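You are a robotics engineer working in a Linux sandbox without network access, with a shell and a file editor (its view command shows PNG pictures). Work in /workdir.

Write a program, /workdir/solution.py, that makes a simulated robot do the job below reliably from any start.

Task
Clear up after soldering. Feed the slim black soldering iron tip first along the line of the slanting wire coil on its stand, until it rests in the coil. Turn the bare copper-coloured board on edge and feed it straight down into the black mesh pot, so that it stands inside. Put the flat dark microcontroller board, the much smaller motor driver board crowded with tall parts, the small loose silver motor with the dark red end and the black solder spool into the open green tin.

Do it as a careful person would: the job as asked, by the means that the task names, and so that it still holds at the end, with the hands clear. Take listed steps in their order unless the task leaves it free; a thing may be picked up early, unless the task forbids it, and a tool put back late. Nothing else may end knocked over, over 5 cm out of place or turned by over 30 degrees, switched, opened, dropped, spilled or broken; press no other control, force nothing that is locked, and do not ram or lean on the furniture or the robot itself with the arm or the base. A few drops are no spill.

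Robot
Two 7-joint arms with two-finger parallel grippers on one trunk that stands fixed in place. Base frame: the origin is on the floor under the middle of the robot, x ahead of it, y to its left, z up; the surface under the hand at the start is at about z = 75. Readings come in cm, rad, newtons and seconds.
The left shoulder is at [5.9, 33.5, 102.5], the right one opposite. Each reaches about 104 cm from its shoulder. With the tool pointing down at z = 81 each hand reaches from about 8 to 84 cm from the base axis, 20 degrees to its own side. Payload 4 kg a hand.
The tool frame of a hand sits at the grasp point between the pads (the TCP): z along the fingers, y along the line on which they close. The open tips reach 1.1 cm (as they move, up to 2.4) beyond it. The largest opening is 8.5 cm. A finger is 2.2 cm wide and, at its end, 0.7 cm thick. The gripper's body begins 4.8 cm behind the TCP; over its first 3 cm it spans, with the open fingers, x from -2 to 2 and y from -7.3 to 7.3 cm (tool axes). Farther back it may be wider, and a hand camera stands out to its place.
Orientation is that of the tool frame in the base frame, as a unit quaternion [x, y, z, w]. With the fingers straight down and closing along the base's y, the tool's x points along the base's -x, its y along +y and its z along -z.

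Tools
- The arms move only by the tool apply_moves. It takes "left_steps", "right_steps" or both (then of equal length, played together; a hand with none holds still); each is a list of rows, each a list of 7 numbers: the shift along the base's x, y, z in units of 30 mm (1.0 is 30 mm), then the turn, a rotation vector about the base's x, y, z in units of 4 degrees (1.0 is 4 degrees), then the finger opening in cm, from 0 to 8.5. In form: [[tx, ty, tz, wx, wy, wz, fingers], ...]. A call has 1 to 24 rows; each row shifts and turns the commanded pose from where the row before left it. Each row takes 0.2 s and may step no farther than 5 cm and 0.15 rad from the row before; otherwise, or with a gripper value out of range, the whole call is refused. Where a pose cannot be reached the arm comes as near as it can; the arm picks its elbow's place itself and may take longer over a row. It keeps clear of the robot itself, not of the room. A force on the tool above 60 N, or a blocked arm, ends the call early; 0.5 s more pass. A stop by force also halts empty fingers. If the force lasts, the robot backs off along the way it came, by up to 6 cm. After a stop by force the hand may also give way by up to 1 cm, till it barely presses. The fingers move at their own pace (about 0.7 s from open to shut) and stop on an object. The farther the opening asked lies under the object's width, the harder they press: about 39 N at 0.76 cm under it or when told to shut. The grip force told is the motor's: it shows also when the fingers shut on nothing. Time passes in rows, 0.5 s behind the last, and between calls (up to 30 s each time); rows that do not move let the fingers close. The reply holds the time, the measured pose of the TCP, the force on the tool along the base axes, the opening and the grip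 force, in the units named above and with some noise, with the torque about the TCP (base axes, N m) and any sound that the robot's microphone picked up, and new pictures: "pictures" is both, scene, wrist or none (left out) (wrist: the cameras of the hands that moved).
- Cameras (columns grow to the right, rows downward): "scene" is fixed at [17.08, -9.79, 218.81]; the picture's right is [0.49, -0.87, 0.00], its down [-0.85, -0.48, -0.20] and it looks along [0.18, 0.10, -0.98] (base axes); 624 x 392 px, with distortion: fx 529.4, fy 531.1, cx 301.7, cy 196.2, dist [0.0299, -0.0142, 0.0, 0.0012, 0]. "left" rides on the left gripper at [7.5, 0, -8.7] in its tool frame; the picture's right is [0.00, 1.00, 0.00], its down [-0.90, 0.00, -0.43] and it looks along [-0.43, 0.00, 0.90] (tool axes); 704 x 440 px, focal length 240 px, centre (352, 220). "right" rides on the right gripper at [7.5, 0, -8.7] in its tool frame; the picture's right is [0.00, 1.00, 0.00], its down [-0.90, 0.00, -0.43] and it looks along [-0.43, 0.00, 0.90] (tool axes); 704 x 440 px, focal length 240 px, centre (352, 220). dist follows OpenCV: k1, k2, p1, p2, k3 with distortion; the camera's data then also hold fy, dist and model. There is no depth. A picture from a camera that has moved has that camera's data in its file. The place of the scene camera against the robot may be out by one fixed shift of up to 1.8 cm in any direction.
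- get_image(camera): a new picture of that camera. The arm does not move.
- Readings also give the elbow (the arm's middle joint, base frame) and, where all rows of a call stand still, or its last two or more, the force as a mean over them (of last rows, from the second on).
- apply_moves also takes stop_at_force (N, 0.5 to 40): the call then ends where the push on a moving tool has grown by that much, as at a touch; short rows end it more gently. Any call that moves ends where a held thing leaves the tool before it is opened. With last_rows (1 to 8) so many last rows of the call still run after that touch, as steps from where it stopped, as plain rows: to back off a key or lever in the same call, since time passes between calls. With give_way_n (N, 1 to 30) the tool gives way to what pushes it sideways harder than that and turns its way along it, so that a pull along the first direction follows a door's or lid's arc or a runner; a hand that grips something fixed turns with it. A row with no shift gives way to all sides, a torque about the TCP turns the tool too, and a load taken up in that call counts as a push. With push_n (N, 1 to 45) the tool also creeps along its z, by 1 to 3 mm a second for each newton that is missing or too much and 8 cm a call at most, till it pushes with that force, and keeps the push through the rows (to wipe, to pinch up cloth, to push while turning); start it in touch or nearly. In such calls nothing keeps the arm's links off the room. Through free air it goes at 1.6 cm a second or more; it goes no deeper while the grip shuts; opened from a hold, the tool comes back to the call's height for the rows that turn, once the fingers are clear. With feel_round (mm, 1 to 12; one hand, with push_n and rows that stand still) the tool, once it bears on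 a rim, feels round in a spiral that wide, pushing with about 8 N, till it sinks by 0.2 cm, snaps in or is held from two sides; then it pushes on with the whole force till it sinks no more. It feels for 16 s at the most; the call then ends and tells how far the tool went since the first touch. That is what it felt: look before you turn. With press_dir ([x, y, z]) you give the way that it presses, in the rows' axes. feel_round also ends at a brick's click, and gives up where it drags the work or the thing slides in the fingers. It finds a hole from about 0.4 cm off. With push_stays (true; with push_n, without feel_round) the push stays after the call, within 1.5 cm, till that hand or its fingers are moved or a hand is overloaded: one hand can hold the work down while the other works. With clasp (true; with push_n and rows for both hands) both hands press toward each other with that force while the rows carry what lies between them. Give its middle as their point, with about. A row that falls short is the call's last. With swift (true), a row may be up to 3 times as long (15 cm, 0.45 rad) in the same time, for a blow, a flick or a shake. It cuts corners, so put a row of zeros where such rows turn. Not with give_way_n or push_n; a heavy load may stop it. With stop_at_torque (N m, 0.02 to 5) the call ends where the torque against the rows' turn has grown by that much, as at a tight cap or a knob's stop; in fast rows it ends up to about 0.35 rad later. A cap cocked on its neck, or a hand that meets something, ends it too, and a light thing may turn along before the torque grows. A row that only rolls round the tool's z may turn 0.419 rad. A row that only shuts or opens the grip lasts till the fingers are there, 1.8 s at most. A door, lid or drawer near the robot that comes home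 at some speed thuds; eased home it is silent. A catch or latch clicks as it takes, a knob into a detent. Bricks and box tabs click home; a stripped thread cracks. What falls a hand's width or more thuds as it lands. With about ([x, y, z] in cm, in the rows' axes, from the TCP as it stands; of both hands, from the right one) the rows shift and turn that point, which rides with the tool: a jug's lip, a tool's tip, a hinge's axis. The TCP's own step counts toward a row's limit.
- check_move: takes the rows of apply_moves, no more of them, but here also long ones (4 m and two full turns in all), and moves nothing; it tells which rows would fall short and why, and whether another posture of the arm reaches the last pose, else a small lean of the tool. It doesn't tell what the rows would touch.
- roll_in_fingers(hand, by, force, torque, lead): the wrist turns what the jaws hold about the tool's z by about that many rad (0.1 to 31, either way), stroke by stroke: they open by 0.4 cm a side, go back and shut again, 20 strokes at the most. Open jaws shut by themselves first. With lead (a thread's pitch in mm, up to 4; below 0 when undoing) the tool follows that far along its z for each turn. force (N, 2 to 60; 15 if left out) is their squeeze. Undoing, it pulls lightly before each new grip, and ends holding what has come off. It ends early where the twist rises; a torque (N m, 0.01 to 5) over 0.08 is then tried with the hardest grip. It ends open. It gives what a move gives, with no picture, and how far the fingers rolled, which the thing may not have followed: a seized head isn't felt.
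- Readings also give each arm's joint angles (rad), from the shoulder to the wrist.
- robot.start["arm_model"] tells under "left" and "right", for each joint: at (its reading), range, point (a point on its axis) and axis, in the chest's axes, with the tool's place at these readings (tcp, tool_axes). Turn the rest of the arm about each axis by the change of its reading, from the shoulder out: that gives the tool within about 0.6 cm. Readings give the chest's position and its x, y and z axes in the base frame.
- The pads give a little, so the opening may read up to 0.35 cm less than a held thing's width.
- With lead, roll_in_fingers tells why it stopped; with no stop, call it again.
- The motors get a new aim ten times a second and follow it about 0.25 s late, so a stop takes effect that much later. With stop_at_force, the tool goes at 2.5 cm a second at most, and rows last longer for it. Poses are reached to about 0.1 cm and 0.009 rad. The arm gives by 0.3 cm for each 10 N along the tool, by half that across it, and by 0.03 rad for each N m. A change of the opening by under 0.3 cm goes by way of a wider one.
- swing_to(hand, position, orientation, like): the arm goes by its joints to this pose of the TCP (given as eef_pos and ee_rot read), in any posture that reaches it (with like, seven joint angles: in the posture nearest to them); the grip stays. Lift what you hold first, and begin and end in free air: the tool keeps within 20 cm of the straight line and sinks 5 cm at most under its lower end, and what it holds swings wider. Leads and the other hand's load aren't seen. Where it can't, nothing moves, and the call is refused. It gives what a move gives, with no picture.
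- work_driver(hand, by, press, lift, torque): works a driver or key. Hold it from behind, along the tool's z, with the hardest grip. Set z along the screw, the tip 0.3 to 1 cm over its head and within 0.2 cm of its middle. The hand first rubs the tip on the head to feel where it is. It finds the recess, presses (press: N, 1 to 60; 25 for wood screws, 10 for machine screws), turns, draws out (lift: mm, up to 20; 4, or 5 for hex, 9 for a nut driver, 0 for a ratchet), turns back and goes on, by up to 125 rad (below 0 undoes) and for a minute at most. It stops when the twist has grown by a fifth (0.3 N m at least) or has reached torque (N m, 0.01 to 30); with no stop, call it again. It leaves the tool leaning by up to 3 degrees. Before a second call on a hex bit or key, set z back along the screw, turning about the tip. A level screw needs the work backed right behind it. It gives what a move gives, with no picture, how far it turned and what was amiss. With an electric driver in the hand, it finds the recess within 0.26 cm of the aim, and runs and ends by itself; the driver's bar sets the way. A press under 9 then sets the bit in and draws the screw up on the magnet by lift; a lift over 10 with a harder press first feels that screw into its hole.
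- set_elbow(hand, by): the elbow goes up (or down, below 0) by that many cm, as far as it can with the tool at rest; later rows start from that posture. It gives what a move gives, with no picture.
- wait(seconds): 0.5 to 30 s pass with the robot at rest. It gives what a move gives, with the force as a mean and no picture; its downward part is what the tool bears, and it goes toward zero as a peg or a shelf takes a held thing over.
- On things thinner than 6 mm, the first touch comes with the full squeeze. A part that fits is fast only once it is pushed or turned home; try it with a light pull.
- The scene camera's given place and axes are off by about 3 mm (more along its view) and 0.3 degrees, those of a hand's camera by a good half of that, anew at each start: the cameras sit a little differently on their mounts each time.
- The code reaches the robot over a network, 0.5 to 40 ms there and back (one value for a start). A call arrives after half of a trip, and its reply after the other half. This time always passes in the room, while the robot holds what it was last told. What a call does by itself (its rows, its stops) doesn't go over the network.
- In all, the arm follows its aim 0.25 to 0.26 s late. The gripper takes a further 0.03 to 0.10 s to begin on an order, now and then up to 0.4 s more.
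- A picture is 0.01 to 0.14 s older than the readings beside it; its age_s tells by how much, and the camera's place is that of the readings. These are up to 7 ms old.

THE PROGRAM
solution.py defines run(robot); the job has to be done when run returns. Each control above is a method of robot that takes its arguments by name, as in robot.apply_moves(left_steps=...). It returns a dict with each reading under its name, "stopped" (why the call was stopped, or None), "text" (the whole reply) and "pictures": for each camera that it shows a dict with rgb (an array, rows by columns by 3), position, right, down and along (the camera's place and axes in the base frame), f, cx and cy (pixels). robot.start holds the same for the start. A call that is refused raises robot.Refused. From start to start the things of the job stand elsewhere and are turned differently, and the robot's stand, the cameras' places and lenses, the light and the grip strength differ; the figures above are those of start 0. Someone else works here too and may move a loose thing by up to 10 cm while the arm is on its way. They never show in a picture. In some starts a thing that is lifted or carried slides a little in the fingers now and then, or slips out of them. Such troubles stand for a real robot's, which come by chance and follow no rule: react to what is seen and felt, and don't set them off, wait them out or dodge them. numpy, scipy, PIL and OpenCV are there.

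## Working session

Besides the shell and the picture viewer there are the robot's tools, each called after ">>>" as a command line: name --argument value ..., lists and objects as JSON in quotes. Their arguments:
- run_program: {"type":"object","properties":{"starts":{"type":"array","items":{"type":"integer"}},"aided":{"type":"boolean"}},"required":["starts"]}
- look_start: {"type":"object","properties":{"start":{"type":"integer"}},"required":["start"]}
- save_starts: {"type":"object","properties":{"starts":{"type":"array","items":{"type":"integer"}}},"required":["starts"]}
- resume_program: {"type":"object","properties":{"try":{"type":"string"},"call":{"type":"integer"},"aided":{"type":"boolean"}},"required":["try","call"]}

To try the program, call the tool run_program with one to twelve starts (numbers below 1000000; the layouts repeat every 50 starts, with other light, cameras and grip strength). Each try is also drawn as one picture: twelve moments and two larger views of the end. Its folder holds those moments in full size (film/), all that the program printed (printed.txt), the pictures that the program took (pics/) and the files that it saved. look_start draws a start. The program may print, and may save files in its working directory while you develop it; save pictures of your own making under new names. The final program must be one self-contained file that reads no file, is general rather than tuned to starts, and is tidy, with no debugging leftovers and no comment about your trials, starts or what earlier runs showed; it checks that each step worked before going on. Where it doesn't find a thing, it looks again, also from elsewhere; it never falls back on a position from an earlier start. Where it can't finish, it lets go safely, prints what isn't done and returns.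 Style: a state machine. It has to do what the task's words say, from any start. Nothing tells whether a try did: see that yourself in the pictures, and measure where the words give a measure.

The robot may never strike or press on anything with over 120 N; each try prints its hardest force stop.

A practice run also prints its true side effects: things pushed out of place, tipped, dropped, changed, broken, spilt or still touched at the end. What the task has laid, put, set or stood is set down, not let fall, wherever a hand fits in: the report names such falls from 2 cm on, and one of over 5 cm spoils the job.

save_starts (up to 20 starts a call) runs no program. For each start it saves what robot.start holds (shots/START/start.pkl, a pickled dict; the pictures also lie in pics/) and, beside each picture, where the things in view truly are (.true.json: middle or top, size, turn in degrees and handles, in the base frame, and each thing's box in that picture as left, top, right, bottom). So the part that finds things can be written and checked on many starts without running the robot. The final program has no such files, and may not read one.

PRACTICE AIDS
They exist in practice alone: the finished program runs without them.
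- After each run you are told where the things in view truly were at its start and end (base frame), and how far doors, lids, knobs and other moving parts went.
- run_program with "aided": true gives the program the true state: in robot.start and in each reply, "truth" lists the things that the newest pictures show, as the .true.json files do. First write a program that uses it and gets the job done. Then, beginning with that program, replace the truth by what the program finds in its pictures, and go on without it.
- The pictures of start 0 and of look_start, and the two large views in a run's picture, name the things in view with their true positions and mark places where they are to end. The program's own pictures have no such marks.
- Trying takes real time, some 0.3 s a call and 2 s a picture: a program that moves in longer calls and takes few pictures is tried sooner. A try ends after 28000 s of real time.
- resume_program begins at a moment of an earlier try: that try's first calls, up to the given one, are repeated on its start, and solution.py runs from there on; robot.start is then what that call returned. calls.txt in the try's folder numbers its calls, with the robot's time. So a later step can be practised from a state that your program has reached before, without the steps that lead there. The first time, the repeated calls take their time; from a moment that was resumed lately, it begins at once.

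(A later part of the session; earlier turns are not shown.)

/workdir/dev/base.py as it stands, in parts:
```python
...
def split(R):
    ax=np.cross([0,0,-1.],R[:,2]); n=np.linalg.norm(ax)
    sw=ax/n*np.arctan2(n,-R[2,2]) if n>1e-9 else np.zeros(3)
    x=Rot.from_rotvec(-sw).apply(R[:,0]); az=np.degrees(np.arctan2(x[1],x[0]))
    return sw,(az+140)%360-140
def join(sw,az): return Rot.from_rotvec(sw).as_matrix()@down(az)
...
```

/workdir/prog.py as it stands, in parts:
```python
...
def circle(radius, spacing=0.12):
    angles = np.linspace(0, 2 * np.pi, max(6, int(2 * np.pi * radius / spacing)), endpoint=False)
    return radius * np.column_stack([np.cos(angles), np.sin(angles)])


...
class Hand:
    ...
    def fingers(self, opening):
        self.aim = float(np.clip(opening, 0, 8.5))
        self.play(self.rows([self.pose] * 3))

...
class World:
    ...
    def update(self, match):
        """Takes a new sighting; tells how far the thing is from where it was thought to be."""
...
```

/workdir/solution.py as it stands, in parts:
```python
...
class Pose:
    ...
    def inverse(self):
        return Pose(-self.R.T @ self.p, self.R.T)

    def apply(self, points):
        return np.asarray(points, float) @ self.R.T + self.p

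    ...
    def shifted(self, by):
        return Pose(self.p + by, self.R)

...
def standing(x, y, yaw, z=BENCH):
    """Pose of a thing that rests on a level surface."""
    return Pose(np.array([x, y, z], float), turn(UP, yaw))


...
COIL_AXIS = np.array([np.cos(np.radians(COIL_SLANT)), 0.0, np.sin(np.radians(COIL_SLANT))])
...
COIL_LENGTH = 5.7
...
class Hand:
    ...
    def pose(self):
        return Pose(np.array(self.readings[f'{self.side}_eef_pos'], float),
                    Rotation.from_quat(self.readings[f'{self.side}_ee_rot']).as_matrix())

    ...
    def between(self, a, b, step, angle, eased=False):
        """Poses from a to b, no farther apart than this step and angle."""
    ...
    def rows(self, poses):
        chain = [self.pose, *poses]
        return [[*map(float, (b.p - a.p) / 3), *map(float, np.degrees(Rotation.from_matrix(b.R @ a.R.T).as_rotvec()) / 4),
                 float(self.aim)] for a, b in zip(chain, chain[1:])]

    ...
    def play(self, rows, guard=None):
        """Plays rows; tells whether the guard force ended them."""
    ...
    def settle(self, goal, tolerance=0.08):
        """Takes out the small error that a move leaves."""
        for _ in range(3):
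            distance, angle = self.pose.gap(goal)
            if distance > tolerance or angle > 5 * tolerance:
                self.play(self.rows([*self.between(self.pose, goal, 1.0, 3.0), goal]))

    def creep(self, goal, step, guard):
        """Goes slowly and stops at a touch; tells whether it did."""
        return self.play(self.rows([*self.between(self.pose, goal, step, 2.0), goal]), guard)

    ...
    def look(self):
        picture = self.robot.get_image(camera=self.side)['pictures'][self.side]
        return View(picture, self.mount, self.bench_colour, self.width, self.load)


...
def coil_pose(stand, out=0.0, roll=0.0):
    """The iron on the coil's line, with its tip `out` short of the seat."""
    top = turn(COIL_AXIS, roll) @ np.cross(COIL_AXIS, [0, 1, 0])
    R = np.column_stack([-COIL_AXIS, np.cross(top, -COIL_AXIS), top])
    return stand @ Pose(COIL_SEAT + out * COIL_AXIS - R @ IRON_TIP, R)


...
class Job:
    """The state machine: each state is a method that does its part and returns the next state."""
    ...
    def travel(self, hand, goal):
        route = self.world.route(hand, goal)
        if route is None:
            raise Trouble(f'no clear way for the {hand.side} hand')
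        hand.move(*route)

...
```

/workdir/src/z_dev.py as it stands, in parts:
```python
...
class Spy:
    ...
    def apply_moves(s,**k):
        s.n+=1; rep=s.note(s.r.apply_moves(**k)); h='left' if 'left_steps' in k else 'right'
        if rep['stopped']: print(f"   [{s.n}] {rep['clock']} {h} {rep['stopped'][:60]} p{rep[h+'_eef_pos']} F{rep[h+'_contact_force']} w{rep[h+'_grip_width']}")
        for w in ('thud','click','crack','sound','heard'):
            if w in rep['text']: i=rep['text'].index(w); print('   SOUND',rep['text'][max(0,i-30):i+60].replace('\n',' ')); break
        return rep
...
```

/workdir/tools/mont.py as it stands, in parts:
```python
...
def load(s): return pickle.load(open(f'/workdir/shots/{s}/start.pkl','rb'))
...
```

View /workdir/v/a.png

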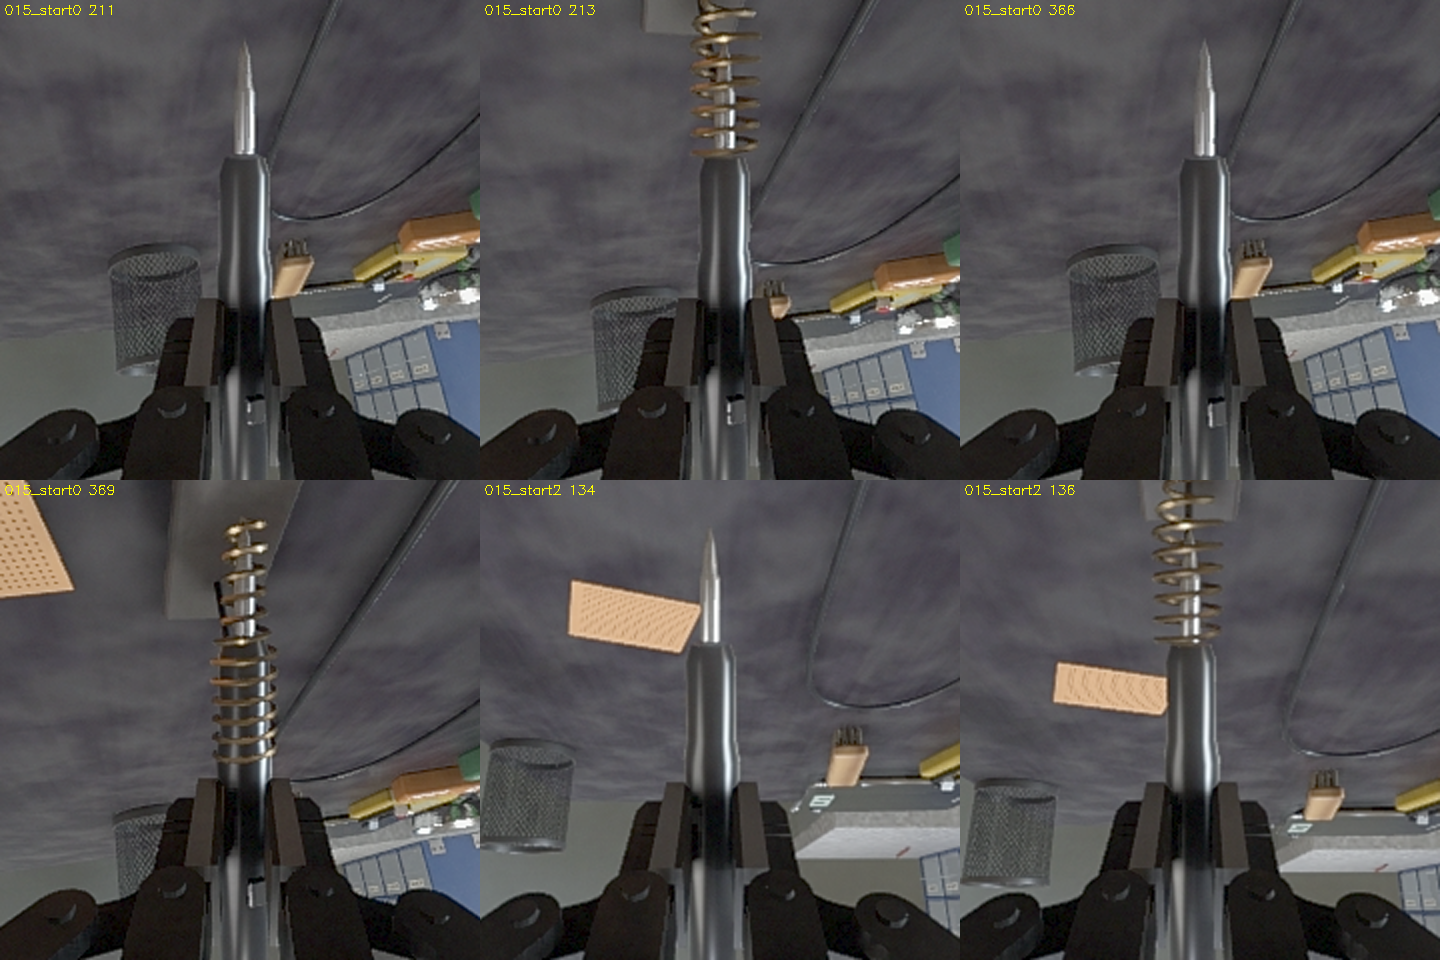

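```bash
cd /workdir; cat dev/ex4.py | cut -c1-220; grep -l "ex4\|seat" runs/*/printed.txt | head; for r in runs/00[4-7]*; do echo $r; tail -22 $r/printed.txt | cut -c1-170 | head -22; done 2>/dev/null | head -90
```

```text
def run(robot):
    g=Rig(robot); T=g.truth
    el=55; d=np.array([0,np.cos(np.radians(el)),-np.sin(np.radians(el))]); R=down(90,-el); n=R[:,2]
    b=np.array([57,-6.11,76.2]); tip=np.array([7.2,0,1.95])
    def at(s,off=np.zeros(3)): return b-s*d-R@tip+off
    g.go('left',[45,-8.8,92],down(0),step=2)
    g.go('left',at(9),R,step=2,turn=0.1); g.fine('left',at(6.5),R); g.say('left'); g.shot('left','pre')
    Rr=frame([0,-1,0.3],[1,0.35,-0.75]); p=b-5*d-Rr@unit([-0.2,0,1])*22-Rr@CAM; print(p)
    g.go('right',[p[0],p[1]-10,100],Rr); g.go('right',p,Rr,hold=1); g.say('right'); g.shot('right','side')
    for s in (5,4,3.4,3,2.5,2,1.5,1,0.6,0.3,0,-0.3):
        r=g.go('left',at(s),R,step=0.25,stop_at_force=3,hold=0); g.say('left',s); print('   ',g.pose('left')[0]-at(s))
        if r['stopped']: break
    g.shot('left','in'); g.shot('right','in')
    print(T['cordless soldering iron'],T['iron stand'])
    g.fingers('left',2.5); g.say('left'); g.shot('right','open')
    g.go('left',g.pose('left')[0]-n*5,R,step=1,hold=1); g.shot('left','out'); g.shot('right','out')
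    print(T['cordless soldering iron'],T['iron stand'])
    g.dump()
runs/004_start0
touch 1.2 ext 2.45 68.4 [47.55, 5.66, 77.44] F [-0.9, -0.9, 3.2] M [-0.01, 0.01, 0.01] w 1.16 0.0 q [-0.058, 1.583, -1.735, 1.641, 1.573, 1.731, 3.06]
clock: 69.1
left_eef_pos: [47.52, 5.87, 77.43]
left_ee_rot: [0.682, 0.731, -0.001, -0.003]
left_contact_force: [-0.6, 0.6, 1.1]
left_moment: [-0.04, 0.02, 0.01]
left_grip_width: 1.16
left_grip_force: 0.1
left_joint angles: [-0.047, 1.625, -1.791, 1.637, 1.606, 1.794, 3.063]
left_elbow: [48.02, 36.4, 100.63]
left hand out of reach, approached as far as the arm can: row 1 (row 1: joint 7 at its end (1 is at the shoulder); short by 1.4 cm and 0.07 rad)
right_eef_pos: [45.26, -34.98, 105.06]
right_ee_rot: [0.707, 0.707, 0.004, 0.001]
right_contact_force: [1.2, -1.3, -0.1]
right_moment: [0.0, 0.02, -0.01]
right_grip_width: 8.52
right_grip_force: 0.1
right_joint angles: [-0.298, 0.223, -0.304, 1.602, 0.065, 1.319, 1.557]
right_elbow: [14.82, -35.96, 143.75]
left joints allow a turn about the tool's z of: [0.0, -6.109]
chest position: [-0.0, 0.0, 102.48]
chest axes: [[1.0, 0.0, 0.0], [0.0, 1.0, 0.0], [0.0, 0.0, 1.0]]
runs/005_start0
perp [ 57.         -13.51258464  85.36558727]
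 15.5 [57.04, -13.54, 85.44] F [0.9, 0.8, -0.2] M [0.0, 0.0, 0.0] w 8.51 0.0 q [0.449, 0.901, -0.096, 1.306, -0.749, 0.754, -1.557]
side+x [50.36078036 -8.         84.23260584]
 21.6 [51.95, -9.53, 92.35] F [0.4, 0.1, -0.2] M [-0.02, 0.0, 0.02] w 8.51 0.0 q [0.536, 1.312, -0.309, 0.093, -0.168, 2.051, -1.136]
top [49.5 -8.  81.7]
 26.6 [49.53, -7.98, 81.78] F [0.3, -0.2, 1.0] M [0.0, 0.01, 0.02] w 8.51 0.1 q [0.66, 0.906, -0.19, 1.21, 0.171, 1.042, -0.867]
mouth [57.         -5.82780344 82.67813851]
 33.5 [56.95, -5.82, 82.61] F [0.3, 0.0, 0.2] M [0.01, 0.0, -0.03] w 8.51 0.0 q [0.646, 1.185, -0.363, 0.621, 0.506, 1.573, 0.698]
iron side [ 38.8        -16.10825153  80.64950047]
 44.0 [38.83, -16.18, 80.61] F [-0.5, 0.4, -0.7] M [-0.01, -0.01, 0.03] w 8.51 0.1 q [0.829, 0.771, -0.059, 1.621, -0.37, 0.511, -2.128]
iron top [ 38.8        -17.59354835  79.83548347]
 48.6 [38.8, -17.53, 79.84] F [0.8, -0.3, -0.5] M [-0.04, 0.0, -0.02] w 8.51 0.2 q [1.059, 0.925, 0.138, 1.22, -0.131, 1.0, -2.48]
 56.8 [37.77, -8.68, 77.55] F [-0.7, -0.7, 0.3] M [-0.04, 0.02, 0.04] w 2.99 0.0 q [0.799, 0.833, -0.194, 1.555, 0.199, 0.773, -1.08]
shut 58.3 [37.77, -8.69, 77.56] F [-0.3, 0.5, 0.7] M [0.02, 0.02, 0.01] w 1.16 38.6 q [0.799, 0.833, -0.194, 1.555, 0.199, 0.773, -1.08]
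up 60.0 [37.65, -8.75, 86.01] F [0.9, 0.5, -0.4] M [-0.03, -0.03, 0.05] w 1.16 38.5 q [0.798, 0.7, -0.211, 1.494, 0.171, 0.963, -1.054]
{'name': 'cordless soldering iron', 'centre': [38.7, -8.7, 84.0], 'size': [1.2, 1.2, 12.4], 'yaw': -90.0, 'tilt': 90, 'foot_top_z': [83.2, 84.9]}
runs/006_start0
 69.5 [57.0, -12.46, 88.51] F [-0.1, 0.1, -0.6] M [0.0, 0.02, -0.02] w 1.18 39.1 q [0.047, 0.997, -0.607, 1.463, -0.806, 0.564, -1.236]
[55.29785577 -9.01788218 90.21227452]
 75.4 [55.32, -9.47, 91.39] F [-6.9, -14.0, 22.0] M [0.82, 0.01, 0.37] w 8.11 0.1 q [0.637, 0.482, -0.086, 2.121, 1.827, 0.524, 0.745]
stopped stopped in row 4 (left hand): the force on the tool changed by as much as was asked (hand on the other arm); the commanded pose now lies on the row's line, as far
5 76.8 [58.03, -10.68, 86.93] F [2.2, 5.9, -4.6] M [-0.45, 0.05, -0.27] w 1.18 38.5 q [-0.007, 1.052, -0.627, 1.452, -0.808, 0.583, -1.168]
{'name': 'cordless soldering iron', 'centre': [58.0, -11.7, 85.0], 'size': [1.2, 1.2, 12.4], 'yaw': 17.0, 'tilt': 33, 'foot_top_z': [79.3, 90.6]} {'name': 'iron stand', '
 79.0 [58.35, -10.25, 86.65] F [3.3, 2.6, -1.4] M [-0.16, 0.03, -0.11] w 2.52 0.1 q [-0.021, 1.068, -0.634, 1.445, -0.808, 0.595, -1.15]
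{'name': 'cordless soldering iron', 'centre': [58.2, -13.3, 82.3], 'size': [1.2, 1.2, 12.4], 'yaw': -4.0, 'tilt': 64, 'foot_top_z': [78.9, 85.7]} {'name': 'iron stand', '
runs/007_start0
3 84.9 [57.03, -10.29, 85.61] F [-0.2, 0.0, -0.8] M [-0.07, -0.02, 0.02] w 1.12 39.2 q [-0.007, 1.047, -0.628, 1.499, -0.817, 0.536, -1.15]
    [ 0.03        0.07313316 -0.0638249 ]
2.5 85.8 [56.96, -10.08, 85.34] F [-0.2, 0.5, 0.2] M [-0.01, -0.02, 0.0] w 1.12 39.0 q [-0.007, 1.052, -0.623, 1.494, -0.806, 0.55, -1.148]
    [-0.04       -0.00365505  0.07575112]
2 86.9 [56.97, -9.77, 84.87] F [0.0, -0.2, -0.3] M [0.05, -0.04, -0.01] w 1.12 39.4 q [-0.017, 1.061, -0.628, 1.501, -0.813, 0.539, -1.134]
    [-0.03        0.01955673  0.01532714]
1.5 88.1 [57.02, -9.5, 84.4] F [-0.6, 0.6, -0.1] M [0.04, -0.02, 0.01] w 1.12 38.5 q [-0.024, 1.07, -0.63, 1.504, -0.813, 0.534, -1.122]
    [ 0.02        0.00276851 -0.04509684]
1 89.1 [56.97, -9.2, 84.04] F [0.5, 0.2, 0.2] M [0.0, 0.0, -0.01] w 1.12 38.9 q [-0.028, 1.077, -0.628, 1.501, -0.808, 0.545, -1.114]
    [-0.03        0.01598029  0.00447919]
0.6 90.0 [57.05, -8.99, 83.74] F [-1.0, 0.2, 0.5] M [0.07, 0.01, 0.0] w 1.12 38.8 q [-0.038, 1.084, -0.637, 1.511, -0.817, 0.525, -1.1]
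    [ 0.05       -0.00345028  0.03214   ]
0.3 90.9 [57.0, -8.85, 83.5] F [0.6, 0.6, 0.9] M [0.14, -0.05, 0.02] w 1.12 38.4 q [-0.042, 1.087, -0.639, 1.517, -0.817, 0.522, -1.089]
    [ 0.         -0.03552321  0.03788562]
0 91.8 [56.98, -8.64, 83.29] F [1.3, -0.9, 2.7] M [0.07, -0.04, -0.02] w 1.12 38.6 q [-0.049, 1.093, -0.644, 1.52, -0.817, 0.52, -1.08]
    [-0.02        0.00240386  0.07363123]
stopped stopped in row 2 (left hand): the force on the tool changed by as much as was asked; the commanded pose now lies on the row's line, as far along as the tool got
-0.3 92.9 [56.97, -8.59, 83.28] F [0.5, 0.2, 1.5] M [0.12, -0.06, -0.03] w 1.12 39.1 q [-0.038, 1.089, -0.623, 1.503, -0.806, 0.55, -1.103]
    [-0.03       -0.11966908  0.30937684]
{'name': 'cordless soldering iron', 'centre': [56.9, -9.6, 81.2], 'size': [1.2, 1.2, 12.4], 'yaw': 18.0, 'tilt': 35, 'foot_top_z': [75.7, 86.7]} {'name': 'iron stand', 'c
 94.3 [56.96, -8.67, 83.24] F [0.8, 0.1, -0.1] M [-0.01, -0.02, -0.01] w 2.53 0.0 q [-0.035, 1.091, -0.623, 1.501, -0.806, 0.55, -1.105]
{'name': 'cordless soldering iron', 'centre': [56.9, -9.7, 81.1], 'size': [1.2, 1.2, 12.4], 'yaw': 19.0, 'tilt': 38, 'foot_top_z': [75.7, 86.5]} {'name': 'iron stand', 'c
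```

```bash
cd /workdir; cat > dev/x_coil.py <<'E'
def x(self):
    hand=self.left; stand=standing(57,-8,-90); T=self.robot.truth
    def tool(out,a=0,b=0):
        c=coil_pose(stand,out,0); return c.shifted(c.R[:,1]*a+c.R[:,2]*b)@hand.load.pose.inverse()
    def rel():
        c=hand.pose@hand.load.pose; d=(c.apply([3.5,0,0.6])-coil_pose(stand,0,0).apply([3.5,0,0.6]))@coil_pose(stand,0,0).R
        return f'{d[1]:.2f} {d[2]:.2f} {-d[0]:.2f}'
    self.travel(hand,tool(COIL_LENGTH+2)); hand.settle(tool(COIL_LENGTH+1.2),0.05); hand.look()
    hand.creep(tool(3.6),0.2,2.0)
    for a,b in [(0,0),(0,0.08),(0.08,0),(-0.08,0),(0,0.16),(0,0),(0.16,0),(0,0.05),(-0.16,0),(0,0.05),(0,0.24),(0,0.1),(0,-0.08),(0,0.1),(0,-0.16),(0,0.1),(0,0.2),(0.1,0.2),(-0.1,0.2)]:
        hand.settle(tool(3.35,a,b),0.03); r0=rel()
        j=hand.creep(tool(2.5,a,b),0.04,1.2)
        print('POKE',a,b,'|',r0,'|',rel(),'JAM' if j else 'in',T['iron stand']['centre'],T['iron stand']['yaw'])
        hand.play(hand.rows(hand.between(hand.pose,hand.pose.shifted(0.8*stand.R@COIL_AXIS),0.3,3)))
    hand.look()
    return None
Job.x=x
E
python3 -m tools.res runs/015_start2 127 x dev/x_coil.py; cat >> solution.py <<'E'
_run=run
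def run(robot):
    import io,contextlib
    b=io.StringIO()
    with contextlib.redirect_stdout(b): _run(robot)
    print('\n'.join(l for l in b.getvalue().split('\n') if 'stopped in' not in l))
E
```

```text
resume runs/015_start2 127 x
```

>>> resume_program --try "runs/015_start2" --call 127 --aided true

```text
start 2: the program ran to its end; ended at 366 s after 102 calls; force stops 0; side effects: soldering iron is still touched; picture: runs/017_start2/film.png
truly, at the start (base frame, cm): cordless soldering iron middle [38.8, -8.8, 75.6], turned -90.0 degrees; iron stand coil top [57.0, -6.0, 76.2], turned -90.0 degrees; copper perfboard middle [52.7, -24.1, 75.1], turned -108.0 degrees; pen pot top [39.1, -47.6, 75.4], turned 168.0 degrees; microcontroller board middle [46.4, -0.7, 75.7], turned -123.0 degrees; battery tin top [46.8, 22.3, 75.4], turned 130.0 degrees; motor driver board middle [56.8, 3.8, 76.4], turned 168.0 degrees; small brushed motor middle [40.3, 49.3, 76.2], turned -19.0 degrees; solder spool middle [53.5, 52.3, 76.7], turned -167.0 degrees; iron stand middle [57.0, -8.0, 78.2], turned -90.0 degrees; battery tin middle [46.8, 22.3, 77.5], turned 130.0 degrees; anticlockwise propeller middle [63.9, 58.5, 98.0], turned -90.0 degrees; front left motor middle [63.9, 58.5, 94.8], turned to 0.0 degrees (shut 0.0, open 360.0); data cable middle [67.6, -16.2, 75.3]; clockwise propeller middle [84.1, 33.4, 98.0], turned -90.0 degrees; pen pot middle [39.1, -47.6, 79.9], turned 168.0 degrees
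truly, at the end (base frame, cm): cordless soldering iron middle [57.2, -11.5, 84.3], turned 18.0 degrees; iron stand coil top [57.0, -5.5, 76.2], turned -90.0 degrees; copper perfboard middle [52.7, -24.1, 75.1], turned -108.0 degrees; pen pot top [39.1, -47.6, 75.4], turned 168.0 degrees; microcontroller board middle [46.4, -0.7, 75.7], turned -123.0 degrees; motor driver board middle [56.8, 3.8, 76.4], turned 168.0 degrees; small brushed motor middle [40.3, 49.3, 76.2], turned -19.0 degrees; solder spool middle [53.5, 52.3, 76.7], turned -167.0 degrees; iron stand middle [56.9, -7.5, 78.2], turned -91.0 degrees; data cable middle [67.6, -16.2, 75.3]; usb plug middle [72.3, -11.2, 75.4], turned 17.0 degrees; round data plug middle [74.2, 8.2, 77.1], turned -14.0 degrees; pen pot middle [39.1, -47.6, 79.9], turned 168.0 degrees; battery pack middle [85.0, -24.5, 76.4], turned -26.0 degrees; roll gimbal middle [82.8, 12.5, 79.8], turned to -0.0 degrees (shut 0.0, open 24.0); battery tin middle [46.8, 22.3, 77.5], turned 130.0 degrees
truly, parts that move: front left motor turns from 0 (shut) to 360 (open) degrees: 0 at the start, 0 to 0 on the way, 0 at the end; roll gimbal turns from 0 (shut) to 24 (open) degrees: -0 at the start, -0 to -0 on the way, -0 at the end
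POKE 0 0 | 0.02 0.00 3.35 | -0.06 -0.08 2.89 JAM [57.0, -7.9, 78.2] -90.0
POKE 0 0.08 | -0.05 0.01 3.31 | -0.08 0.19 2.84 JAM [57.0, -7.8, 78.2] -90.0
POKE 0.08 0 | 0.12 0.09 3.34 | 0.07 -0.03 2.74 JAM [57.0, -7.7, 78.2] -90.0
POKE -0.08 0 | -0.09 -0.01 3.37 | -0.08 0.02 2.73 JAM [57.0, -7.7, 78.2] -90.0
POKE 0 0.16 | 0.03 0.16 3.34 | 0.07 0.19 2.63 in [56.9, -7.7, 78.2] -91.0
POKE 0 0 | -0.02 -0.01 3.30 | -0.05 -0.03 2.72 in [56.9, -7.7, 78.2] -91.0
POKE 0.16 0 | 0.10 -0.03 3.31 | 0.21 -0.05 2.68 JAM [56.9, -7.6, 78.2] -91.0
POKE 0 0.05 | -0.00 0.04 3.34 | 0.01 0.08 2.67 JAM [56.9, -7.6, 78.2] -91.0
POKE -0.16 0 | -0.18 0.07 3.36 | -0.27 -0.07 2.71 JAM [57.0, -7.7, 78.2] -91.0
POKE 0 0.05 | -0.06 0.12 3.32 | -0.01 0.05 2.68 JAM [57.0, -7.6, 78.2] -90.0
POKE 0 0.24 | -0.00 0.23 3.37 | 0.01 0.13 2.65 JAM [57.0, -7.6, 78.2] -90.0
POKE 0 0.1 | -0.04 0.11 3.41 | -0.04 0.01 2.66 JAM [57.0, -7.6, 78.2] -90.0
POKE 0 -0.08 | -0.00 -0.07 3.33 | 0.02 -0.14 2.69 JAM [57.0, -7.7, 78.2] -91.0
POKE 0 0.1 | -0.05 0.08 3.40 | 0.03 0.03 2.72 JAM [56.9, -7.7, 78.2] -91.0
POKE 0 -0.16 | 0.00 -0.12 3.40 | -0.04 0.00 2.68 JAM [56.9, -7.6, 78.2] -90.0
POKE 0 0.1 | 0.04 0.19 3.25 | -0.00 0.10 2.65 JAM [56.9, -7.6, 78.2] -90.0
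POKE 0 0.2 | -0.02 0.15 3.44 | 0.07 0.14 2.63 JAM [56.9, -7.6, 78.2] -90.0
POKE 0.1 0.2 | 0.05 0.20 3.35 | 0.10 0.21 2.61 JAM [56.9, -7.5, 78.2] -90.0
POKE -0.1 0.2 | -0.14 0.19 3.41 | -0.19 0.23 2.64 JAM [56.9, -7.5, 78.2] -91.0
END copper perfboard [52.7, -24.1, 75.1] -108.0 0
END cordless soldering iron [57.2, -11.5, 84.3] 18.0 35
setbacks {} done 0
```

```bash
cd /workdir; cat > dev/quiet.py <<'E'
_run=run
def run(robot):
    import io,contextlib
    b=io.StringIO()
    with contextlib.redirect_stdout(b): _run(robot)
    print('\n'.join(l for l in b.getvalue().split('\n') if 'stopped in' not in l and 'TRUTH' not in l))
E
cat > dev/x_coil.py <<'E'
def x(self):
    hand=self.left; stand=standing(57,-8,-90); T=self.robot.truth
    def tool(out,a=0,b=0):
        c=coil_pose(stand,out,0); return c.shifted(c.R[:,1]*a+c.R[:,2]*b)@hand.load.pose.inverse()
    def rel():
        c=hand.pose@hand.load.pose; d=(c.apply([3.5,0,0.6])-coil_pose(stand,0,0).apply([3.5,0,0.6]))@coil_pose(stand,0,0).R
        return f'{d[1]:.2f} {d[2]:.2f} {-d[0]:.2f}'
    self.travel(hand,tool(COIL_LENGTH+2)); hand.settle(tool(COIL_LENGTH+1.2),0.05)
    hand.creep(tool(3.6),0.2,2.0)
    for a,b in [(0,0.25),(0,0.25),(0.07,0.25),(-0.07,0.25),(0,0.25),(0.14,0.25),(-0.14,0.25),(0,0.25),(0.2,0.25),(-0.2,0.25),(0,0.15),(0,0.35),(0,0.25),(0.1,.25),(-.1,.25)]:
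        hand.settle(tool(3.35,a,b),0.03); r0=rel(); s0=T['iron stand']['centre'][:2]; hand.look()
        j=hand.creep(tool(2.0,a,b),0.08,3.0)
        print('POKE',a,b,'|',r0,s0,'|',rel(),'JAM' if j else 'in',T['iron stand']['centre'][:2],T['iron stand']['yaw'])
        hand.play(hand.rows(hand.between(hand.pose,tool(3.5,a,b),0.3,3)+hand.between(tool(3.5,a,b),tool(3.5,0,-0.33),0.1,3)+[tool(3.5,0,-0.33)]))
    return None
Job.x=x
E
python3 -m tools.res runs/015_start2 127 x dev/x_coil.py dev/quiet.py
```

```text
resume runs/015_start2 127 x
```

>>> resume_program --try "runs/015_start2" --call 127 --aided true

```text
start 2: the program ran to its end; ended at 326 s after 97 calls; force stops 0; side effects: soldering iron is still touched; picture: runs/018_start2/film.png
truly, at the start (base frame, cm): cordless soldering iron middle [38.8, -8.8, 75.6], turned -90.0 degrees; iron stand coil top [57.0, -6.0, 76.2], turned -90.0 degrees; copper perfboard middle [52.7, -24.1, 75.1], turned -108.0 degrees; pen pot top [39.1, -47.6, 75.4], turned 168.0 degrees; microcontroller board middle [46.4, -0.7, 75.7], turned -123.0 degrees; battery tin top [46.8, 22.3, 75.4], turned 130.0 degrees; motor driver board middle [56.8, 3.8, 76.4], turned 168.0 degrees; small brushed motor middle [40.3, 49.3, 76.2], turned -19.0 degrees; solder spool middle [53.5, 52.3, 76.7], turned -167.0 degrees; iron stand middle [57.0, -8.0, 78.2], turned -90.0 degrees; battery tin middle [46.8, 22.3, 77.5], turned 130.0 degrees; anticlockwise propeller middle [63.9, 58.5, 98.0], turned -90.0 degrees; front left motor middle [63.9, 58.5, 94.8], turned to 0.0 degrees (shut 0.0, open 360.0); data cable middle [67.6, -16.2, 75.3]; clockwise propeller middle [84.1, 33.4, 98.0], turned -90.0 degrees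; pen pot middle [39.1, -47.6, 79.9], turned 168.0 degrees
truly, at the end (base frame, cm): cordless soldering iron middle [57.0, -12.0, 83.9], turned 18.0 degrees; iron stand coil top [57.0, -5.9, 76.2], turned -89.0 degrees; copper perfboard middle [52.7, -24.1, 75.1], turned -108.0 degrees; pen pot top [39.1, -47.6, 75.4], turned 168.0 degrees; microcontroller board middle [46.4, -0.7, 75.7], turned -123.0 degrees; motor driver board middle [56.8, 3.8, 76.4], turned 168.0 degrees; small brushed motor middle [40.3, 49.3, 76.2], turned -19.0 degrees; solder spool middle [53.5, 52.3, 76.7], turned -167.0 degrees; iron stand middle [57.0, -7.9, 78.2], turned -89.0 degrees; data cable middle [67.6, -16.2, 75.3]; usb plug middle [72.3, -11.2, 75.4], turned 17.0 degrees; pen pot middle [39.1, -47.6, 79.9], turned 168.0 degrees; round data plug middle [74.2, 8.2, 77.1], turned -14.0 degrees; battery pack middle [85.0, -24.5, 76.4], turned -26.0 degrees; roll gimbal middle [82.8, 12.5, 79.8], turned to -0.0 degrees (shut 0.0, open 24.0); battery tin middle [46.8, 22.3, 77.5], turned 130.0 degrees
truly, parts that move: front left motor turns from 0 (shut) to 360 (open) degrees: 0 at the start, 0 to 0 on the way, 0 at the end; roll gimbal turns from 0 (shut) to 24 (open) degrees: -0 at the start, -0 to -0 on the way, -0 at the end
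POKE 0 0.25 | 0.00 0.16 3.48 [57.0, -8.0] | -0.03 0.39 2.87 JAM [57.0, -7.9] -90.0
POKE 0 0.25 | 0.04 0.27 3.29 [57.0, -7.9] | 0.00 0.36 2.77 JAM [57.0, -7.7] -90.0
POKE 0.07 0.25 | 0.04 0.33 3.37 [57.0, -7.9] | 0.03 0.30 2.83 JAM [57.0, -7.8] -90.0
POKE -0.07 0.25 | -0.04 0.30 3.28 [57.0, -7.8] | -0.07 0.29 2.79 JAM [57.0, -7.8] -90.0
POKE 0 0.25 | 0.05 0.23 3.37 [57.0, -7.9] | -0.01 0.27 2.80 JAM [57.0, -7.8] -90.0
POKE 0.14 0.25 | 0.08 0.15 3.34 [57.0, -7.8] | 0.02 0.27 2.76 JAM [57.1, -7.7] -90.0
POKE -0.14 0.25 | -0.17 0.22 3.47 [57.0, -8.1] | -0.06 0.35 2.86 JAM [57.0, -7.8] -90.0
POKE 0 0.25 | -0.04 0.21 3.35 [57.0, -7.9] | 0.05 0.33 2.74 JAM [57.0, -7.7] -90.0
POKE 0.2 0.25 | 0.23 0.30 3.36 [57.0, -7.7] | 0.29 0.28 2.69 JAM [57.0, -7.6] -90.0
POKE -0.2 0.25 | -0.24 0.29 3.40 [57.0, -7.9] | -0.12 0.33 2.76 JAM [57.0, -7.8] -90.0
POKE 0 0.15 | 0.01 0.11 3.30 [57.0, -8.0] | -0.10 0.22 2.88 JAM [57.0, -7.9] -90.0
POKE 0 0.35 | 0.00 0.42 3.37 [57.0, -7.9] | 0.11 0.49 2.81 JAM [57.0, -7.8] -89.0
POKE 0 0.25 | -0.01 0.23 3.37 [57.0, -7.9] | -0.01 0.28 2.89 JAM [57.0, -7.9] -89.0
POKE 0.1 0.25 | 0.07 0.27 3.37 [57.0, -7.9] | 0.15 0.25 2.85 JAM [57.0, -7.9] -89.0
POKE -0.1 0.25 | -0.05 0.25 3.39 [57.0, -7.9] | -0.08 0.23 2.84 JAM [57.0, -7.9] -89.0
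END copper perfboard [52.7, -24.1, 75.1] -108.0 0
END cordless soldering iron [57.0, -12.0, 83.9] 18.0 35
setbacks {} done 0
```

```bash
cd /workdir; cat > dev/x_coil.py <<'E'
def x(self):
    hand=self.left; stand=standing(57,-8,-90); T=self.robot.truth
    def tool(out,a=0,b=0):
        c=coil_pose(stand,out,0); return c.shifted(c.R[:,1]*a+c.R[:,2]*b)@hand.load.pose.inverse()
    def rel():
        c=hand.pose@hand.load.pose; d=(c.apply([3.5,0,0.6])-coil_pose(stand,0,0).apply([3.5,0,0.6]))@coil_pose(stand,0,0).R
        return f'{d[1]:.2f} {d[2]:.2f} {-d[0]:.2f}'
    self.travel(hand,tool(COIL_LENGTH+2)); hand.settle(tool(COIL_LENGTH+1.2),0.05)
    hand.creep(tool(3.6),0.2,2.0)
    for a,b,w in [(0,0,2),(0.15,0,3),(0,0.15,3),(-0.15,0,3),(0,-0.15,3),(0.1,0.1,2),(-0.1,0.1,2),(0,0,2)]:
        hand.settle(tool(3.3,a,b),0.03); r0=rel(); s0=T['iron stand']['centre'][:2]
        r=self.robot.apply_moves(left_steps=hand.rows([hand.pose]*2),push_n=4,feel_round=w,press_dir=list(-stand.R@COIL_AXIS)); hand.readings.update(r)
        print('POKE',a,b,'|',r0,s0,'|',rel(),T['iron stand']['centre'][:2],T['iron stand']['yaw'],T['iron stand']['tilt'],r['clock'],r['left_contact_force'],[l for l in r['text'].split('\n') if 'feel' in l or 'push' in l or 'felt' in l or 'sank' in l])
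        hand.play(hand.rows(hand.between(hand.pose,hand.pose.shifted(stand.R@COIL_AXIS*(3.5-float(rel().split()[2]))),0.3,3)))
        t=T['iron stand']; stand=standing(*t['centre'][:2],t['yaw'])
    print(r['text'][:900])
    return None
Job.x=x
E
python3 -m tools.res runs/015_start2 127 x dev/x_coil.py dev/quiet.py
```

```text
resume runs/015_start2 127 x
```

>>> resume_program --try "runs/015_start2" --call 127 --aided true

```text
start 2: the program ran to its end; ended at 321 s after 47 calls; force stops 0; side effects: iron stand was pushed out of place; soldering iron is still touched; picture: runs/019_start2/film.png
truly, at the start (base frame, cm): cordless soldering iron middle [38.8, -8.8, 75.6], turned -90.0 degrees; iron stand coil top [57.0, -6.0, 76.2], turned -90.0 degrees; copper perfboard middle [52.7, -24.1, 75.1], turned -108.0 degrees; pen pot top [39.1, -47.6, 75.4], turned 168.0 degrees; microcontroller board middle [46.4, -0.7, 75.7], turned -123.0 degrees; battery tin top [46.8, 22.3, 75.4], turned 130.0 degrees; motor driver board middle [56.8, 3.8, 76.4], turned 168.0 degrees; small brushed motor middle [40.3, 49.3, 76.2], turned -19.0 degrees; solder spool middle [53.5, 52.3, 76.7], turned -167.0 degrees; iron stand middle [57.0, -8.0, 78.2], turned -90.0 degrees; battery tin middle [46.8, 22.3, 77.5], turned 130.0 degrees; anticlockwise propeller middle [63.9, 58.5, 98.0], turned -90.0 degrees; front left motor middle [63.9, 58.5, 94.8], turned to 0.0 degrees (shut 0.0, open 360.0); data cable middle [67.6, -16.2, 75.3]; clockwise propeller middle [84.1, 33.4, 98.0], turned -90.0 degrees; pen pot middle [39.1, -47.6, 79.9], turned 168.0 degrees
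truly, at the end (base frame, cm): cordless soldering iron middle [56.1, -4.5, 84.2], turned 19.0 degrees; iron stand coil top [56.0, 1.5, 76.2], turned -90.0 degrees; copper perfboard middle [52.7, -24.1, 75.1], turned -108.0 degrees; pen pot top [39.1, -47.6, 75.4], turned 168.0 degrees; microcontroller board middle [46.4, -0.7, 75.7], turned -123.0 degrees; motor driver board middle [56.8, 4.1, 76.4], turned 173.0 degrees; small brushed motor middle [40.3, 49.3, 76.2], turned -19.0 degrees; solder spool middle [53.5, 52.3, 76.7], turned -167.0 degrees; iron stand middle [56.1, -0.5, 78.2], turned -90.0 degrees; data cable middle [67.6, -16.2, 75.3]; usb plug middle [72.3, -11.2, 75.4], turned 17.0 degrees; round data plug middle [74.2, 8.2, 77.1], turned -14.0 degrees; pen pot middle [39.1, -47.6, 79.9], turned 168.0 degrees; battery tin middle [46.8, 22.3, 77.5], turned 130.0 degrees; roll gimbal middle [82.8, 12.5, 79.8], turned to -0.0 degrees (shut 0.0, open 24.0); radio transmitter middle [82.8, 17.7, 77.9], turned -14.0 degrees
truly, parts that move: front left motor turns from 0 (shut) to 360 (open) degrees: 0 at the start, 0 to 0 on the way, 0 at the end; roll gimbal turns from 0 (shut) to 24 (open) degrees: -0 at the start, -0 to -0 on the way, -0 at the end
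POKE 0 0 | 0.02 -0.03 3.30 [57.0, -8.0] | 0.11 0.73 1.93 [56.9, -6.9] -90.0 0 224.3 [0.1, -0.6, 3.7] []
POKE 0 -0.15 | -0.03 -0.30 3.32 [56.3, -3.3] | 0.23 0.38 2.05 [56.0, -1.9] -90.0 0 282.4 [-1.0, -0.6, 3.4] []
clock: 317.8
left_eef_pos: [56.09, -1.44, 83.33]
left_ee_rot: [0.648, 0.657, -0.27, 0.274]
left_contact_force: [1.1, 0.3, 1.5]
left_mean force: [-0.21, -0.32, 0.89]
left_moment: [0.02, -0.01, 0.0]
left_grip_width: 1.12
left_grip_force: 31.5
left_joint angles: [-0.237, 1.079, -0.873, 1.595, -0.061, 0.466, -1.728]
left_elbow: [41.68, 42.21, 122.7]
right_eef_pos: [40.1, -42.02, 106.06]
right_ee_rot: [1.0, -0.001, -0.001, -0.002]
right_contact_force: [-0.4, 0.3, -0.1]
right_mean force: [0.05, 0.08, -0.01]
right_moment: [0.0, 0.0, 0.02]
right_grip_width: 0.37
right_grip_force: 0.0
right_joint angles: [-0.965, 0.187, -0.836, 1.67, 0.14, 1.349, 0.106]
right_elbow: [9.51, -39.81, 143.51]
left joints allow a turn about the tool's z of: [5.76, -2.094]
the left tool went since the first touch: [0.01, 1.78, -2.54]
chest position: [-0.0, -0.01, 102.49]
chest axes: [[1.0, 0.0, 0.0], [0.0, 1.0, 0.0], [
END copper perfboard [52.7, -24.1, 75.1] -108.0 0
END cordless soldering iron [56.1, -4.5, 84.2] 19.0 38
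setbacks {} done 0
```

```bash
cd /workdir; cat > dev/x_coil.py <<'E'
def x(self):
    hand=self.left; stand=standing(57,-8,-90); T=self.robot.truth
    def tool(out,a=0,b=0):
        c=coil_pose(stand,out,0); return c.shifted(c.R[:,1]*a+c.R[:,2]*b)@hand.load.pose.inverse()
    def rel():
        c=hand.pose@hand.load.pose; d=(c.apply([3.5,0,0.6])-coil_pose(stand,0,0).apply([3.5,0,0.6]))@coil_pose(stand,0,0).R
        return f'{d[1]:.2f} {d[2]:.2f} {-d[0]:.2f}'
    self.travel(hand,tool(COIL_LENGTH+2)); hand.settle(tool(COIL_LENGTH+1.2),0.05)
    hand.creep(tool(3.6),0.2,2.0)
    for a,b,w,el,N in [(0,0,2,55,2),(0.15,0,3,55,2),(0,0.15,3,55,4),(-0.15,0,3,65,4),(0,-0.15,3,65,4),(0.1,0.1,2,65,4),(-0.1,0.1,3,75,4),(0.15,0,3,75,4),(0,0.2,3,55,4),(0,0.2,2,65,8)]:
        hand.settle(tool(3.3,a,b),0.03); r0=rel(); s0=T['iron stand']['centre'][:2]; t0=hand.readings['clock']
        r=self.robot.apply_moves(left_steps=hand.rows([hand.pose]*2),push_n=N,feel_round=w,press_dir=list(-stand.R@[np.cos(np.radians(el)),0,np.sin(np.radians(el))])); hand.readings.update(r)
        t=T['iron stand']; stand=standing(*t['centre'][:2],t['yaw'])
        print('POKE',a,b,w,el,N,'|',r0,s0,'|',rel(),t['centre'][:2],t['yaw'],t['tilt'],round(r['clock']-t0,1),r['left_contact_force'],(r['stopped'] or '')[11:130])
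        hand.play(hand.rows(hand.between(hand.pose,hand.pose.shifted(stand.R@COIL_AXIS*(3.6-float(rel().split()[2]))),0.3,3)))
        stand=standing(57,-8,-90); hand.play(hand.rows(hand.between(hand.pose,tool(3.6,0,-0.3),0.15,3))); hand.fingers(0)
        t=T['iron stand']; stand=standing(*t['centre'][:2],t['yaw'])
    return None
Job.x=x
E
python3 -m tools.res runs/015_start2 127 x dev/x_coil.py dev/quiet.py
```

```text
resume runs/015_start2 127 x
```

>>> resume_program --try "runs/015_start2" --call 127 --aided true

```text
start 2: the program ran to its end; ended at 376 s after 76 calls; force stops 0; side effects: soldering iron is still touched; picture: runs/020_start2/film.png
truly, at the start (base frame, cm): cordless soldering iron middle [38.8, -8.8, 75.6], turned -90.0 degrees; iron stand coil top [57.0, -6.0, 76.2], turned -90.0 degrees; copper perfboard middle [52.7, -24.1, 75.1], turned -108.0 degrees; pen pot top [39.1, -47.6, 75.4], turned 168.0 degrees; microcontroller board middle [46.4, -0.7, 75.7], turned -123.0 degrees; battery tin top [46.8, 22.3, 75.4], turned 130.0 degrees; motor driver board middle [56.8, 3.8, 76.4], turned 168.0 degrees; small brushed motor middle [40.3, 49.3, 76.2], turned -19.0 degrees; solder spool middle [53.5, 52.3, 76.7], turned -167.0 degrees; iron stand middle [57.0, -8.0, 78.2], turned -90.0 degrees; battery tin middle [46.8, 22.3, 77.5], turned 130.0 degrees; anticlockwise propeller middle [63.9, 58.5, 98.0], turned -90.0 degrees; front left motor middle [63.9, 58.5, 94.8], turned to 0.0 degrees (shut 0.0, open 360.0); data cable middle [67.6, -16.2, 75.3]; clockwise propeller middle [84.1, 33.4, 98.0], turned -90.0 degrees; pen pot middle [39.1, -47.6, 79.9], turned 168.0 degrees
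truly, at the end (base frame, cm): cordless soldering iron middle [56.9, -11.9, 84.2], turned 18.0 degrees; iron stand coil top [56.8, -5.1, 76.2], turned -89.0 degrees; copper perfboard middle [52.7, -24.1, 75.1], turned -108.0 degrees; pen pot top [39.1, -47.6, 75.4], turned 168.0 degrees; microcontroller board middle [46.4, -0.7, 75.7], turned -123.0 degrees; motor driver board middle [56.8, 3.8, 76.4], turned 168.0 degrees; small brushed motor middle [40.3, 49.3, 76.2], turned -19.0 degrees; solder spool middle [53.5, 52.3, 76.7], turned -167.0 degrees; iron power switch middle [56.1, -14.1, 86.2], slid to 0.0 (shut 0.0, open 0.6); iron stand middle [56.9, -7.1, 78.2], turned -89.0 degrees; data cable middle [67.6, -16.2, 75.3]; usb plug middle [72.3, -11.2, 75.4], turned 17.0 degrees; pen pot middle [39.1, -47.6, 79.9], turned 168.0 degrees; round data plug middle [74.2, 8.2, 77.1], turned -14.0 degrees; battery pack middle [85.0, -24.5, 76.4], turned -26.0 degrees; roll gimbal middle [82.8, 12.5, 79.8], turned to -0.0 degrees (shut 0.0, open 24.0)
truly, parts that move: front left motor turns from 0 (shut) to 360 (open) degrees: 0 at the start, 0 to 0 on the way, 0 at the end; roll gimbal turns from 0 (shut) to 24 (open) degrees: -0 at the start, -0 to -0 on the way, -0 at the end; iron power switch slides from 0 (shut) to 6 (open) mm: 0 at the start, 0 to 0 on the way, 0 at the end
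57.0, -7.3] -87.0 0 3.3 [0.0, -0.6, 0.6] row 2 (left hand): it sank and bears again, or is held from two sides; the commanded pose is now the measured one
   [154] fingers left 0.00 w1.15 g31.3 F[0.9, -0.6, -0.6] p[ 56.94 -11.12  86.3 ] z[-0.   -0.71 -0.7 ] az90
POKE -0.15 0 3 65 4 | -0.12 -0.00 3.29 [56.9, -7.8] | -0.08 -0.86 2.93 [57.1, -6.6] -89.0 1 17.5 [-1.5, -0.8, 3.6] 
   [161] fingers left 0.00 w1.13 g30.9 F[1.0, -0.5, -0.8] p[ 57.02 -11.24  86.43] z[-0.01 -0.71 -0.7 ] az90
POKE 0 -0.15 3 65 4 | -0.03 -0.08 3.33 [57.1, -7.3] | -0.01 -0.21 -0.17 [57.1, -7.8] -91.0 0 6.1 [0.6, 0.1, 1.0] row 2 (left hand): it sank and bears again, or is held from two sides; the commanded pose is now the measured one
   [168] fingers left 0.00 w1.13 g31.0 F[0.8, -1.2, -0.4] p[ 57.05 -11.14  86.3 ] z[ 0.   -0.71 -0.71] az90
POKE 0.1 0.1 2 65 4 | 0.07 0.11 3.36 [57.2, -7.6] | -0.03 -0.23 -0.10 [57.1, -7.9] -91.0 0 6.1 [-0.2, -0.8, 0.2] row 2 (left hand): it sank and bears again, or is held from two sides; the commanded pose is now the measured one
   [175] fingers left 0.00 w1.13 g31.2 F[-0.4, 0.3, -0.5] p[ 57.   -11.2   86.35] z[-0.   -0.71 -0.7 ] az90
POKE -0.1 0.1 3 75 4 | -0.11 0.15 3.23 [57.3, -7.6] | 0.04 -0.24 -0.10 [57.4, -8.5] -91.0 0 5.7 [0.3, 0.0, 0.0] row 2 (left hand): it sank and bears again, or is held from two sides; the commanded pose is now the measured one
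   [182] fingers left 0.00 w1.13 g31.0 F[0.0, -0.4, 0.5] p[ 57.01 -11.2   86.32] z[-0.   -0.71 -0.7 ] az90
POKE 0.15 0 3 75 4 | 0.10 0.02 3.20 [57.3, -8.2] | 0.02 -0.21 -0.16 [57.2, -9.3] -93.0 0 5.8 [0.1, -0.2, 0.8] row 2 (left hand): it sank and bears again, or is held from two sides; the commanded pose is now the measured one
   [189] fingers left 0.00 w1.13 g30.7 F[-0.1, 0.7, -1.3] p[ 56.98 -11.2   86.36] z[-0.01 -0.71 -0.7 ] az90
POKE 0 0.2 3 55 4 | -0.06 0.23 3.37 [57.0, -8.1] | 0.06 -0.20 -0.10 [56.8, -6.8] -90.0 2 14.9 [0.3, -0.5, 3.0] 
   [196] fingers left 0.00 w1.13 g31.2 F[-0.3, 0.2, 0.0] p[ 57.04 -11.21  86.17] z[-0.01 -0.71 -0.71] az90
POKE 0 0.2 2 65 8 | -0.12 0.24 3.37 [56.9, -7.2] | 0.04 -0.62 2.48 [56.9, -7.0] -89.0 0 4.5 [0.1, -0.3, 0.9] row 2 (left hand): it sank and bears again, or is held from two sides; the commanded pose is now the measured one
   [203] fingers left 0.00 w1.16 g31.3 F[-0.8, 0.1, -0.5] p[ 56.89 -11.18  86.34] z[-0.01 -0.71 -0.71] az90
END copper perfboard [52.7, -24.1, 75.1] -108.0 0
END cordless soldering iron [56.9, -11.9, 84.2] 18.0 41
setbacks {} done 0
```

```bash
cd /workdir; grep POKE runs/020_start2/printed.txt | cut -c1-200; grep POKE runs/019_start2/printed.txt | cut -c1-200
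```

```text
POKE 0 0 2 55 2 | 0.04 0.03 3.28 [57.0, -8.0] | -0.04 -0.01 -0.12 [56.8, -7.0] -89.0 0 20.8 [-0.3, -0.5, 0.7] row 2 (left hand): it sank and bears again, or is held from two sides; the commanded pose 
POKE 0.15 0 3 55 2 | 0.16 -0.06 3.26 [57.0, -7.6] | -0.02 -0.07 2.55 [56.8, -7.2] -89.0 0 5.7 [0.0, -1.0, 0.8] row 2 (left hand): it sank and bears again, or is held from two sides; the commanded pose
POKE 0 0.15 3 55 4 | -0.03 0.16 3.28 [57.0, -7.7] | -0.04 -0.13 2.59 [57.0, -7.3] -87.0 0 3.3 [0.0, -0.6, 0.6] row 2 (left hand): it sank and bears again, or is held from two sides; the commanded pose
POKE -0.15 0 3 65 4 | -0.12 -0.00 3.29 [56.9, -7.8] | -0.08 -0.86 2.93 [57.1, -6.6] -89.0 1 17.5 [-1.5, -0.8, 3.6] 
POKE 0 -0.15 3 65 4 | -0.03 -0.08 3.33 [57.1, -7.3] | -0.01 -0.21 -0.17 [57.1, -7.8] -91.0 0 6.1 [0.6, 0.1, 1.0] row 2 (left hand): it sank and bears again, or is held from two sides; the commanded po
POKE 0.1 0.1 2 65 4 | 0.07 0.11 3.36 [57.2, -7.6] | -0.03 -0.23 -0.10 [57.1, -7.9] -91.0 0 6.1 [-0.2, -0.8, 0.2] row 2 (left hand): it sank and bears again, or is held from two sides; the commanded po
POKE -0.1 0.1 3 75 4 | -0.11 0.15 3.23 [57.3, -7.6] | 0.04 -0.24 -0.10 [57.4, -8.5] -91.0 0 5.7 [0.3, 0.0, 0.0] row 2 (left hand): it sank and bears again, or is held from two sides; the commanded pos
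POKE 0.15 0 3 75 4 | 0.10 0.02 3.20 [57.3, -8.2] | 0.02 -0.21 -0.16 [57.2, -9.3] -93.0 0 5.8 [0.1, -0.2, 0.8] row 2 (left hand): it sank and bears again, or is held from two sides; the commanded pose 
POKE 0 0.2 3 55 4 | -0.06 0.23 3.37 [57.0, -8.1] | 0.06 -0.20 -0.10 [56.8, -6.8] -90.0 2 14.9 [0.3, -0.5, 3.0] 
POKE 0 0.2 2 65 8 | -0.12 0.24 3.37 [56.9, -7.2] | 0.04 -0.62 2.48 [56.9, -7.0] -89.0 0 4.5 [0.1, -0.3, 0.9] row 2 (left hand): it sank and bears again, or is held from two sides; the commanded pose i
POKE 0 0 | 0.02 -0.03 3.30 [57.0, -8.0] | 0.11 0.73 1.93 [56.9, -6.9] -90.0 0 224.3 [0.1, -0.6, 3.7] []
POKE 0 -0.15 | -0.03 -0.30 3.32 [56.3, -3.3] | 0.23 0.38 2.05 [56.0, -1.9] -90.0 0 282.4 [-1.0, -0.6, 3.4] []
```

```bash
cd /workdir; cat > dev/x_coil.py <<'E'
def x(self):
    hand=self.left; stand=standing(57,-8,-90); T=self.robot.truth; rng=np.random.default_rng(1)
    def tool(out,a=0,b=0):
        c=coil_pose(stand,out,0); return c.shifted(c.R[:,1]*a+c.R[:,2]*b)@hand.load.pose.inverse()
    def rel():
        c=hand.pose@hand.load.pose; d=(c.apply([3.5,0,0.6])-coil_pose(stand,0,0).apply([3.5,0,0.6]))@coil_pose(stand,0,0).R
        return np.array([d[1],d[2],-d[0]]).round(2)
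    self.travel(hand,tool(COIL_LENGTH+2)); z=[0]*6+[hand.aim]
    for name,rows in (('still',[z]*2),('still8',[z]*8),('wiggle',[[0.1]+z[1:],[-0.1]+z[1:],z]),('far',[[0,0,1]+z[3:],[0,0,-1]+z[3:],z])):
        P=[]
        for k in range(7): hand.play(rows); P.append(hand.pose.p)
        print(name,np.round(100*(P-tool(COIL_LENGTH+2).p)).astype(int).T.tolist())
    hand.settle(tool(COIL_LENGTH+1.2),0.05)
    hand.creep(tool(3.6),0.2,2.0)
    pattern=[(0,0),*circle(0.1,0.1),*circle(0.2,0.1),*circle(0.3,0.1)]
    for trial in range(7):
        e=rng.normal(0,0.09,2); s0=T['iron stand']['centre'][:2]; o=''
        for n,(a,b) in enumerate(pattern+e):
            j=hand.play(hand.rows([tool(3.3,a,b+0.07)]*2+[tool(3.3-t,a,b+0.07-0.22*t) for t in np.arange(0.1,0.75,0.1)]+[tool(2.6,a,b-0.08)]),1.5)
            r=rel()
            if not j:
                j=hand.creep(tool(1.5,a,b),0.2,3.0)
                if not j: break
                o+=' false'
        t=T['iron stand']; print('TRIAL',e.round(2),n+1,r,rel(),s0,t['centre'][:2],t['yaw'],T['cordless soldering iron']['tilt'],hand.width,o)
        hand.play(hand.rows(hand.between(hand.pose,hand.pose.shifted(stand.R@COIL_AXIS*(3.6-rel()[2])),0.3,3)))
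        t=T['iron stand']; stand=standing(*t['centre'][:2],t['yaw'])
    return None
Job.x=x
E
python3 -m tools.res runs/015_start2 127 x dev/x_coil.py dev/quiet.py
```

```text
resume runs/015_start2 127 x
```

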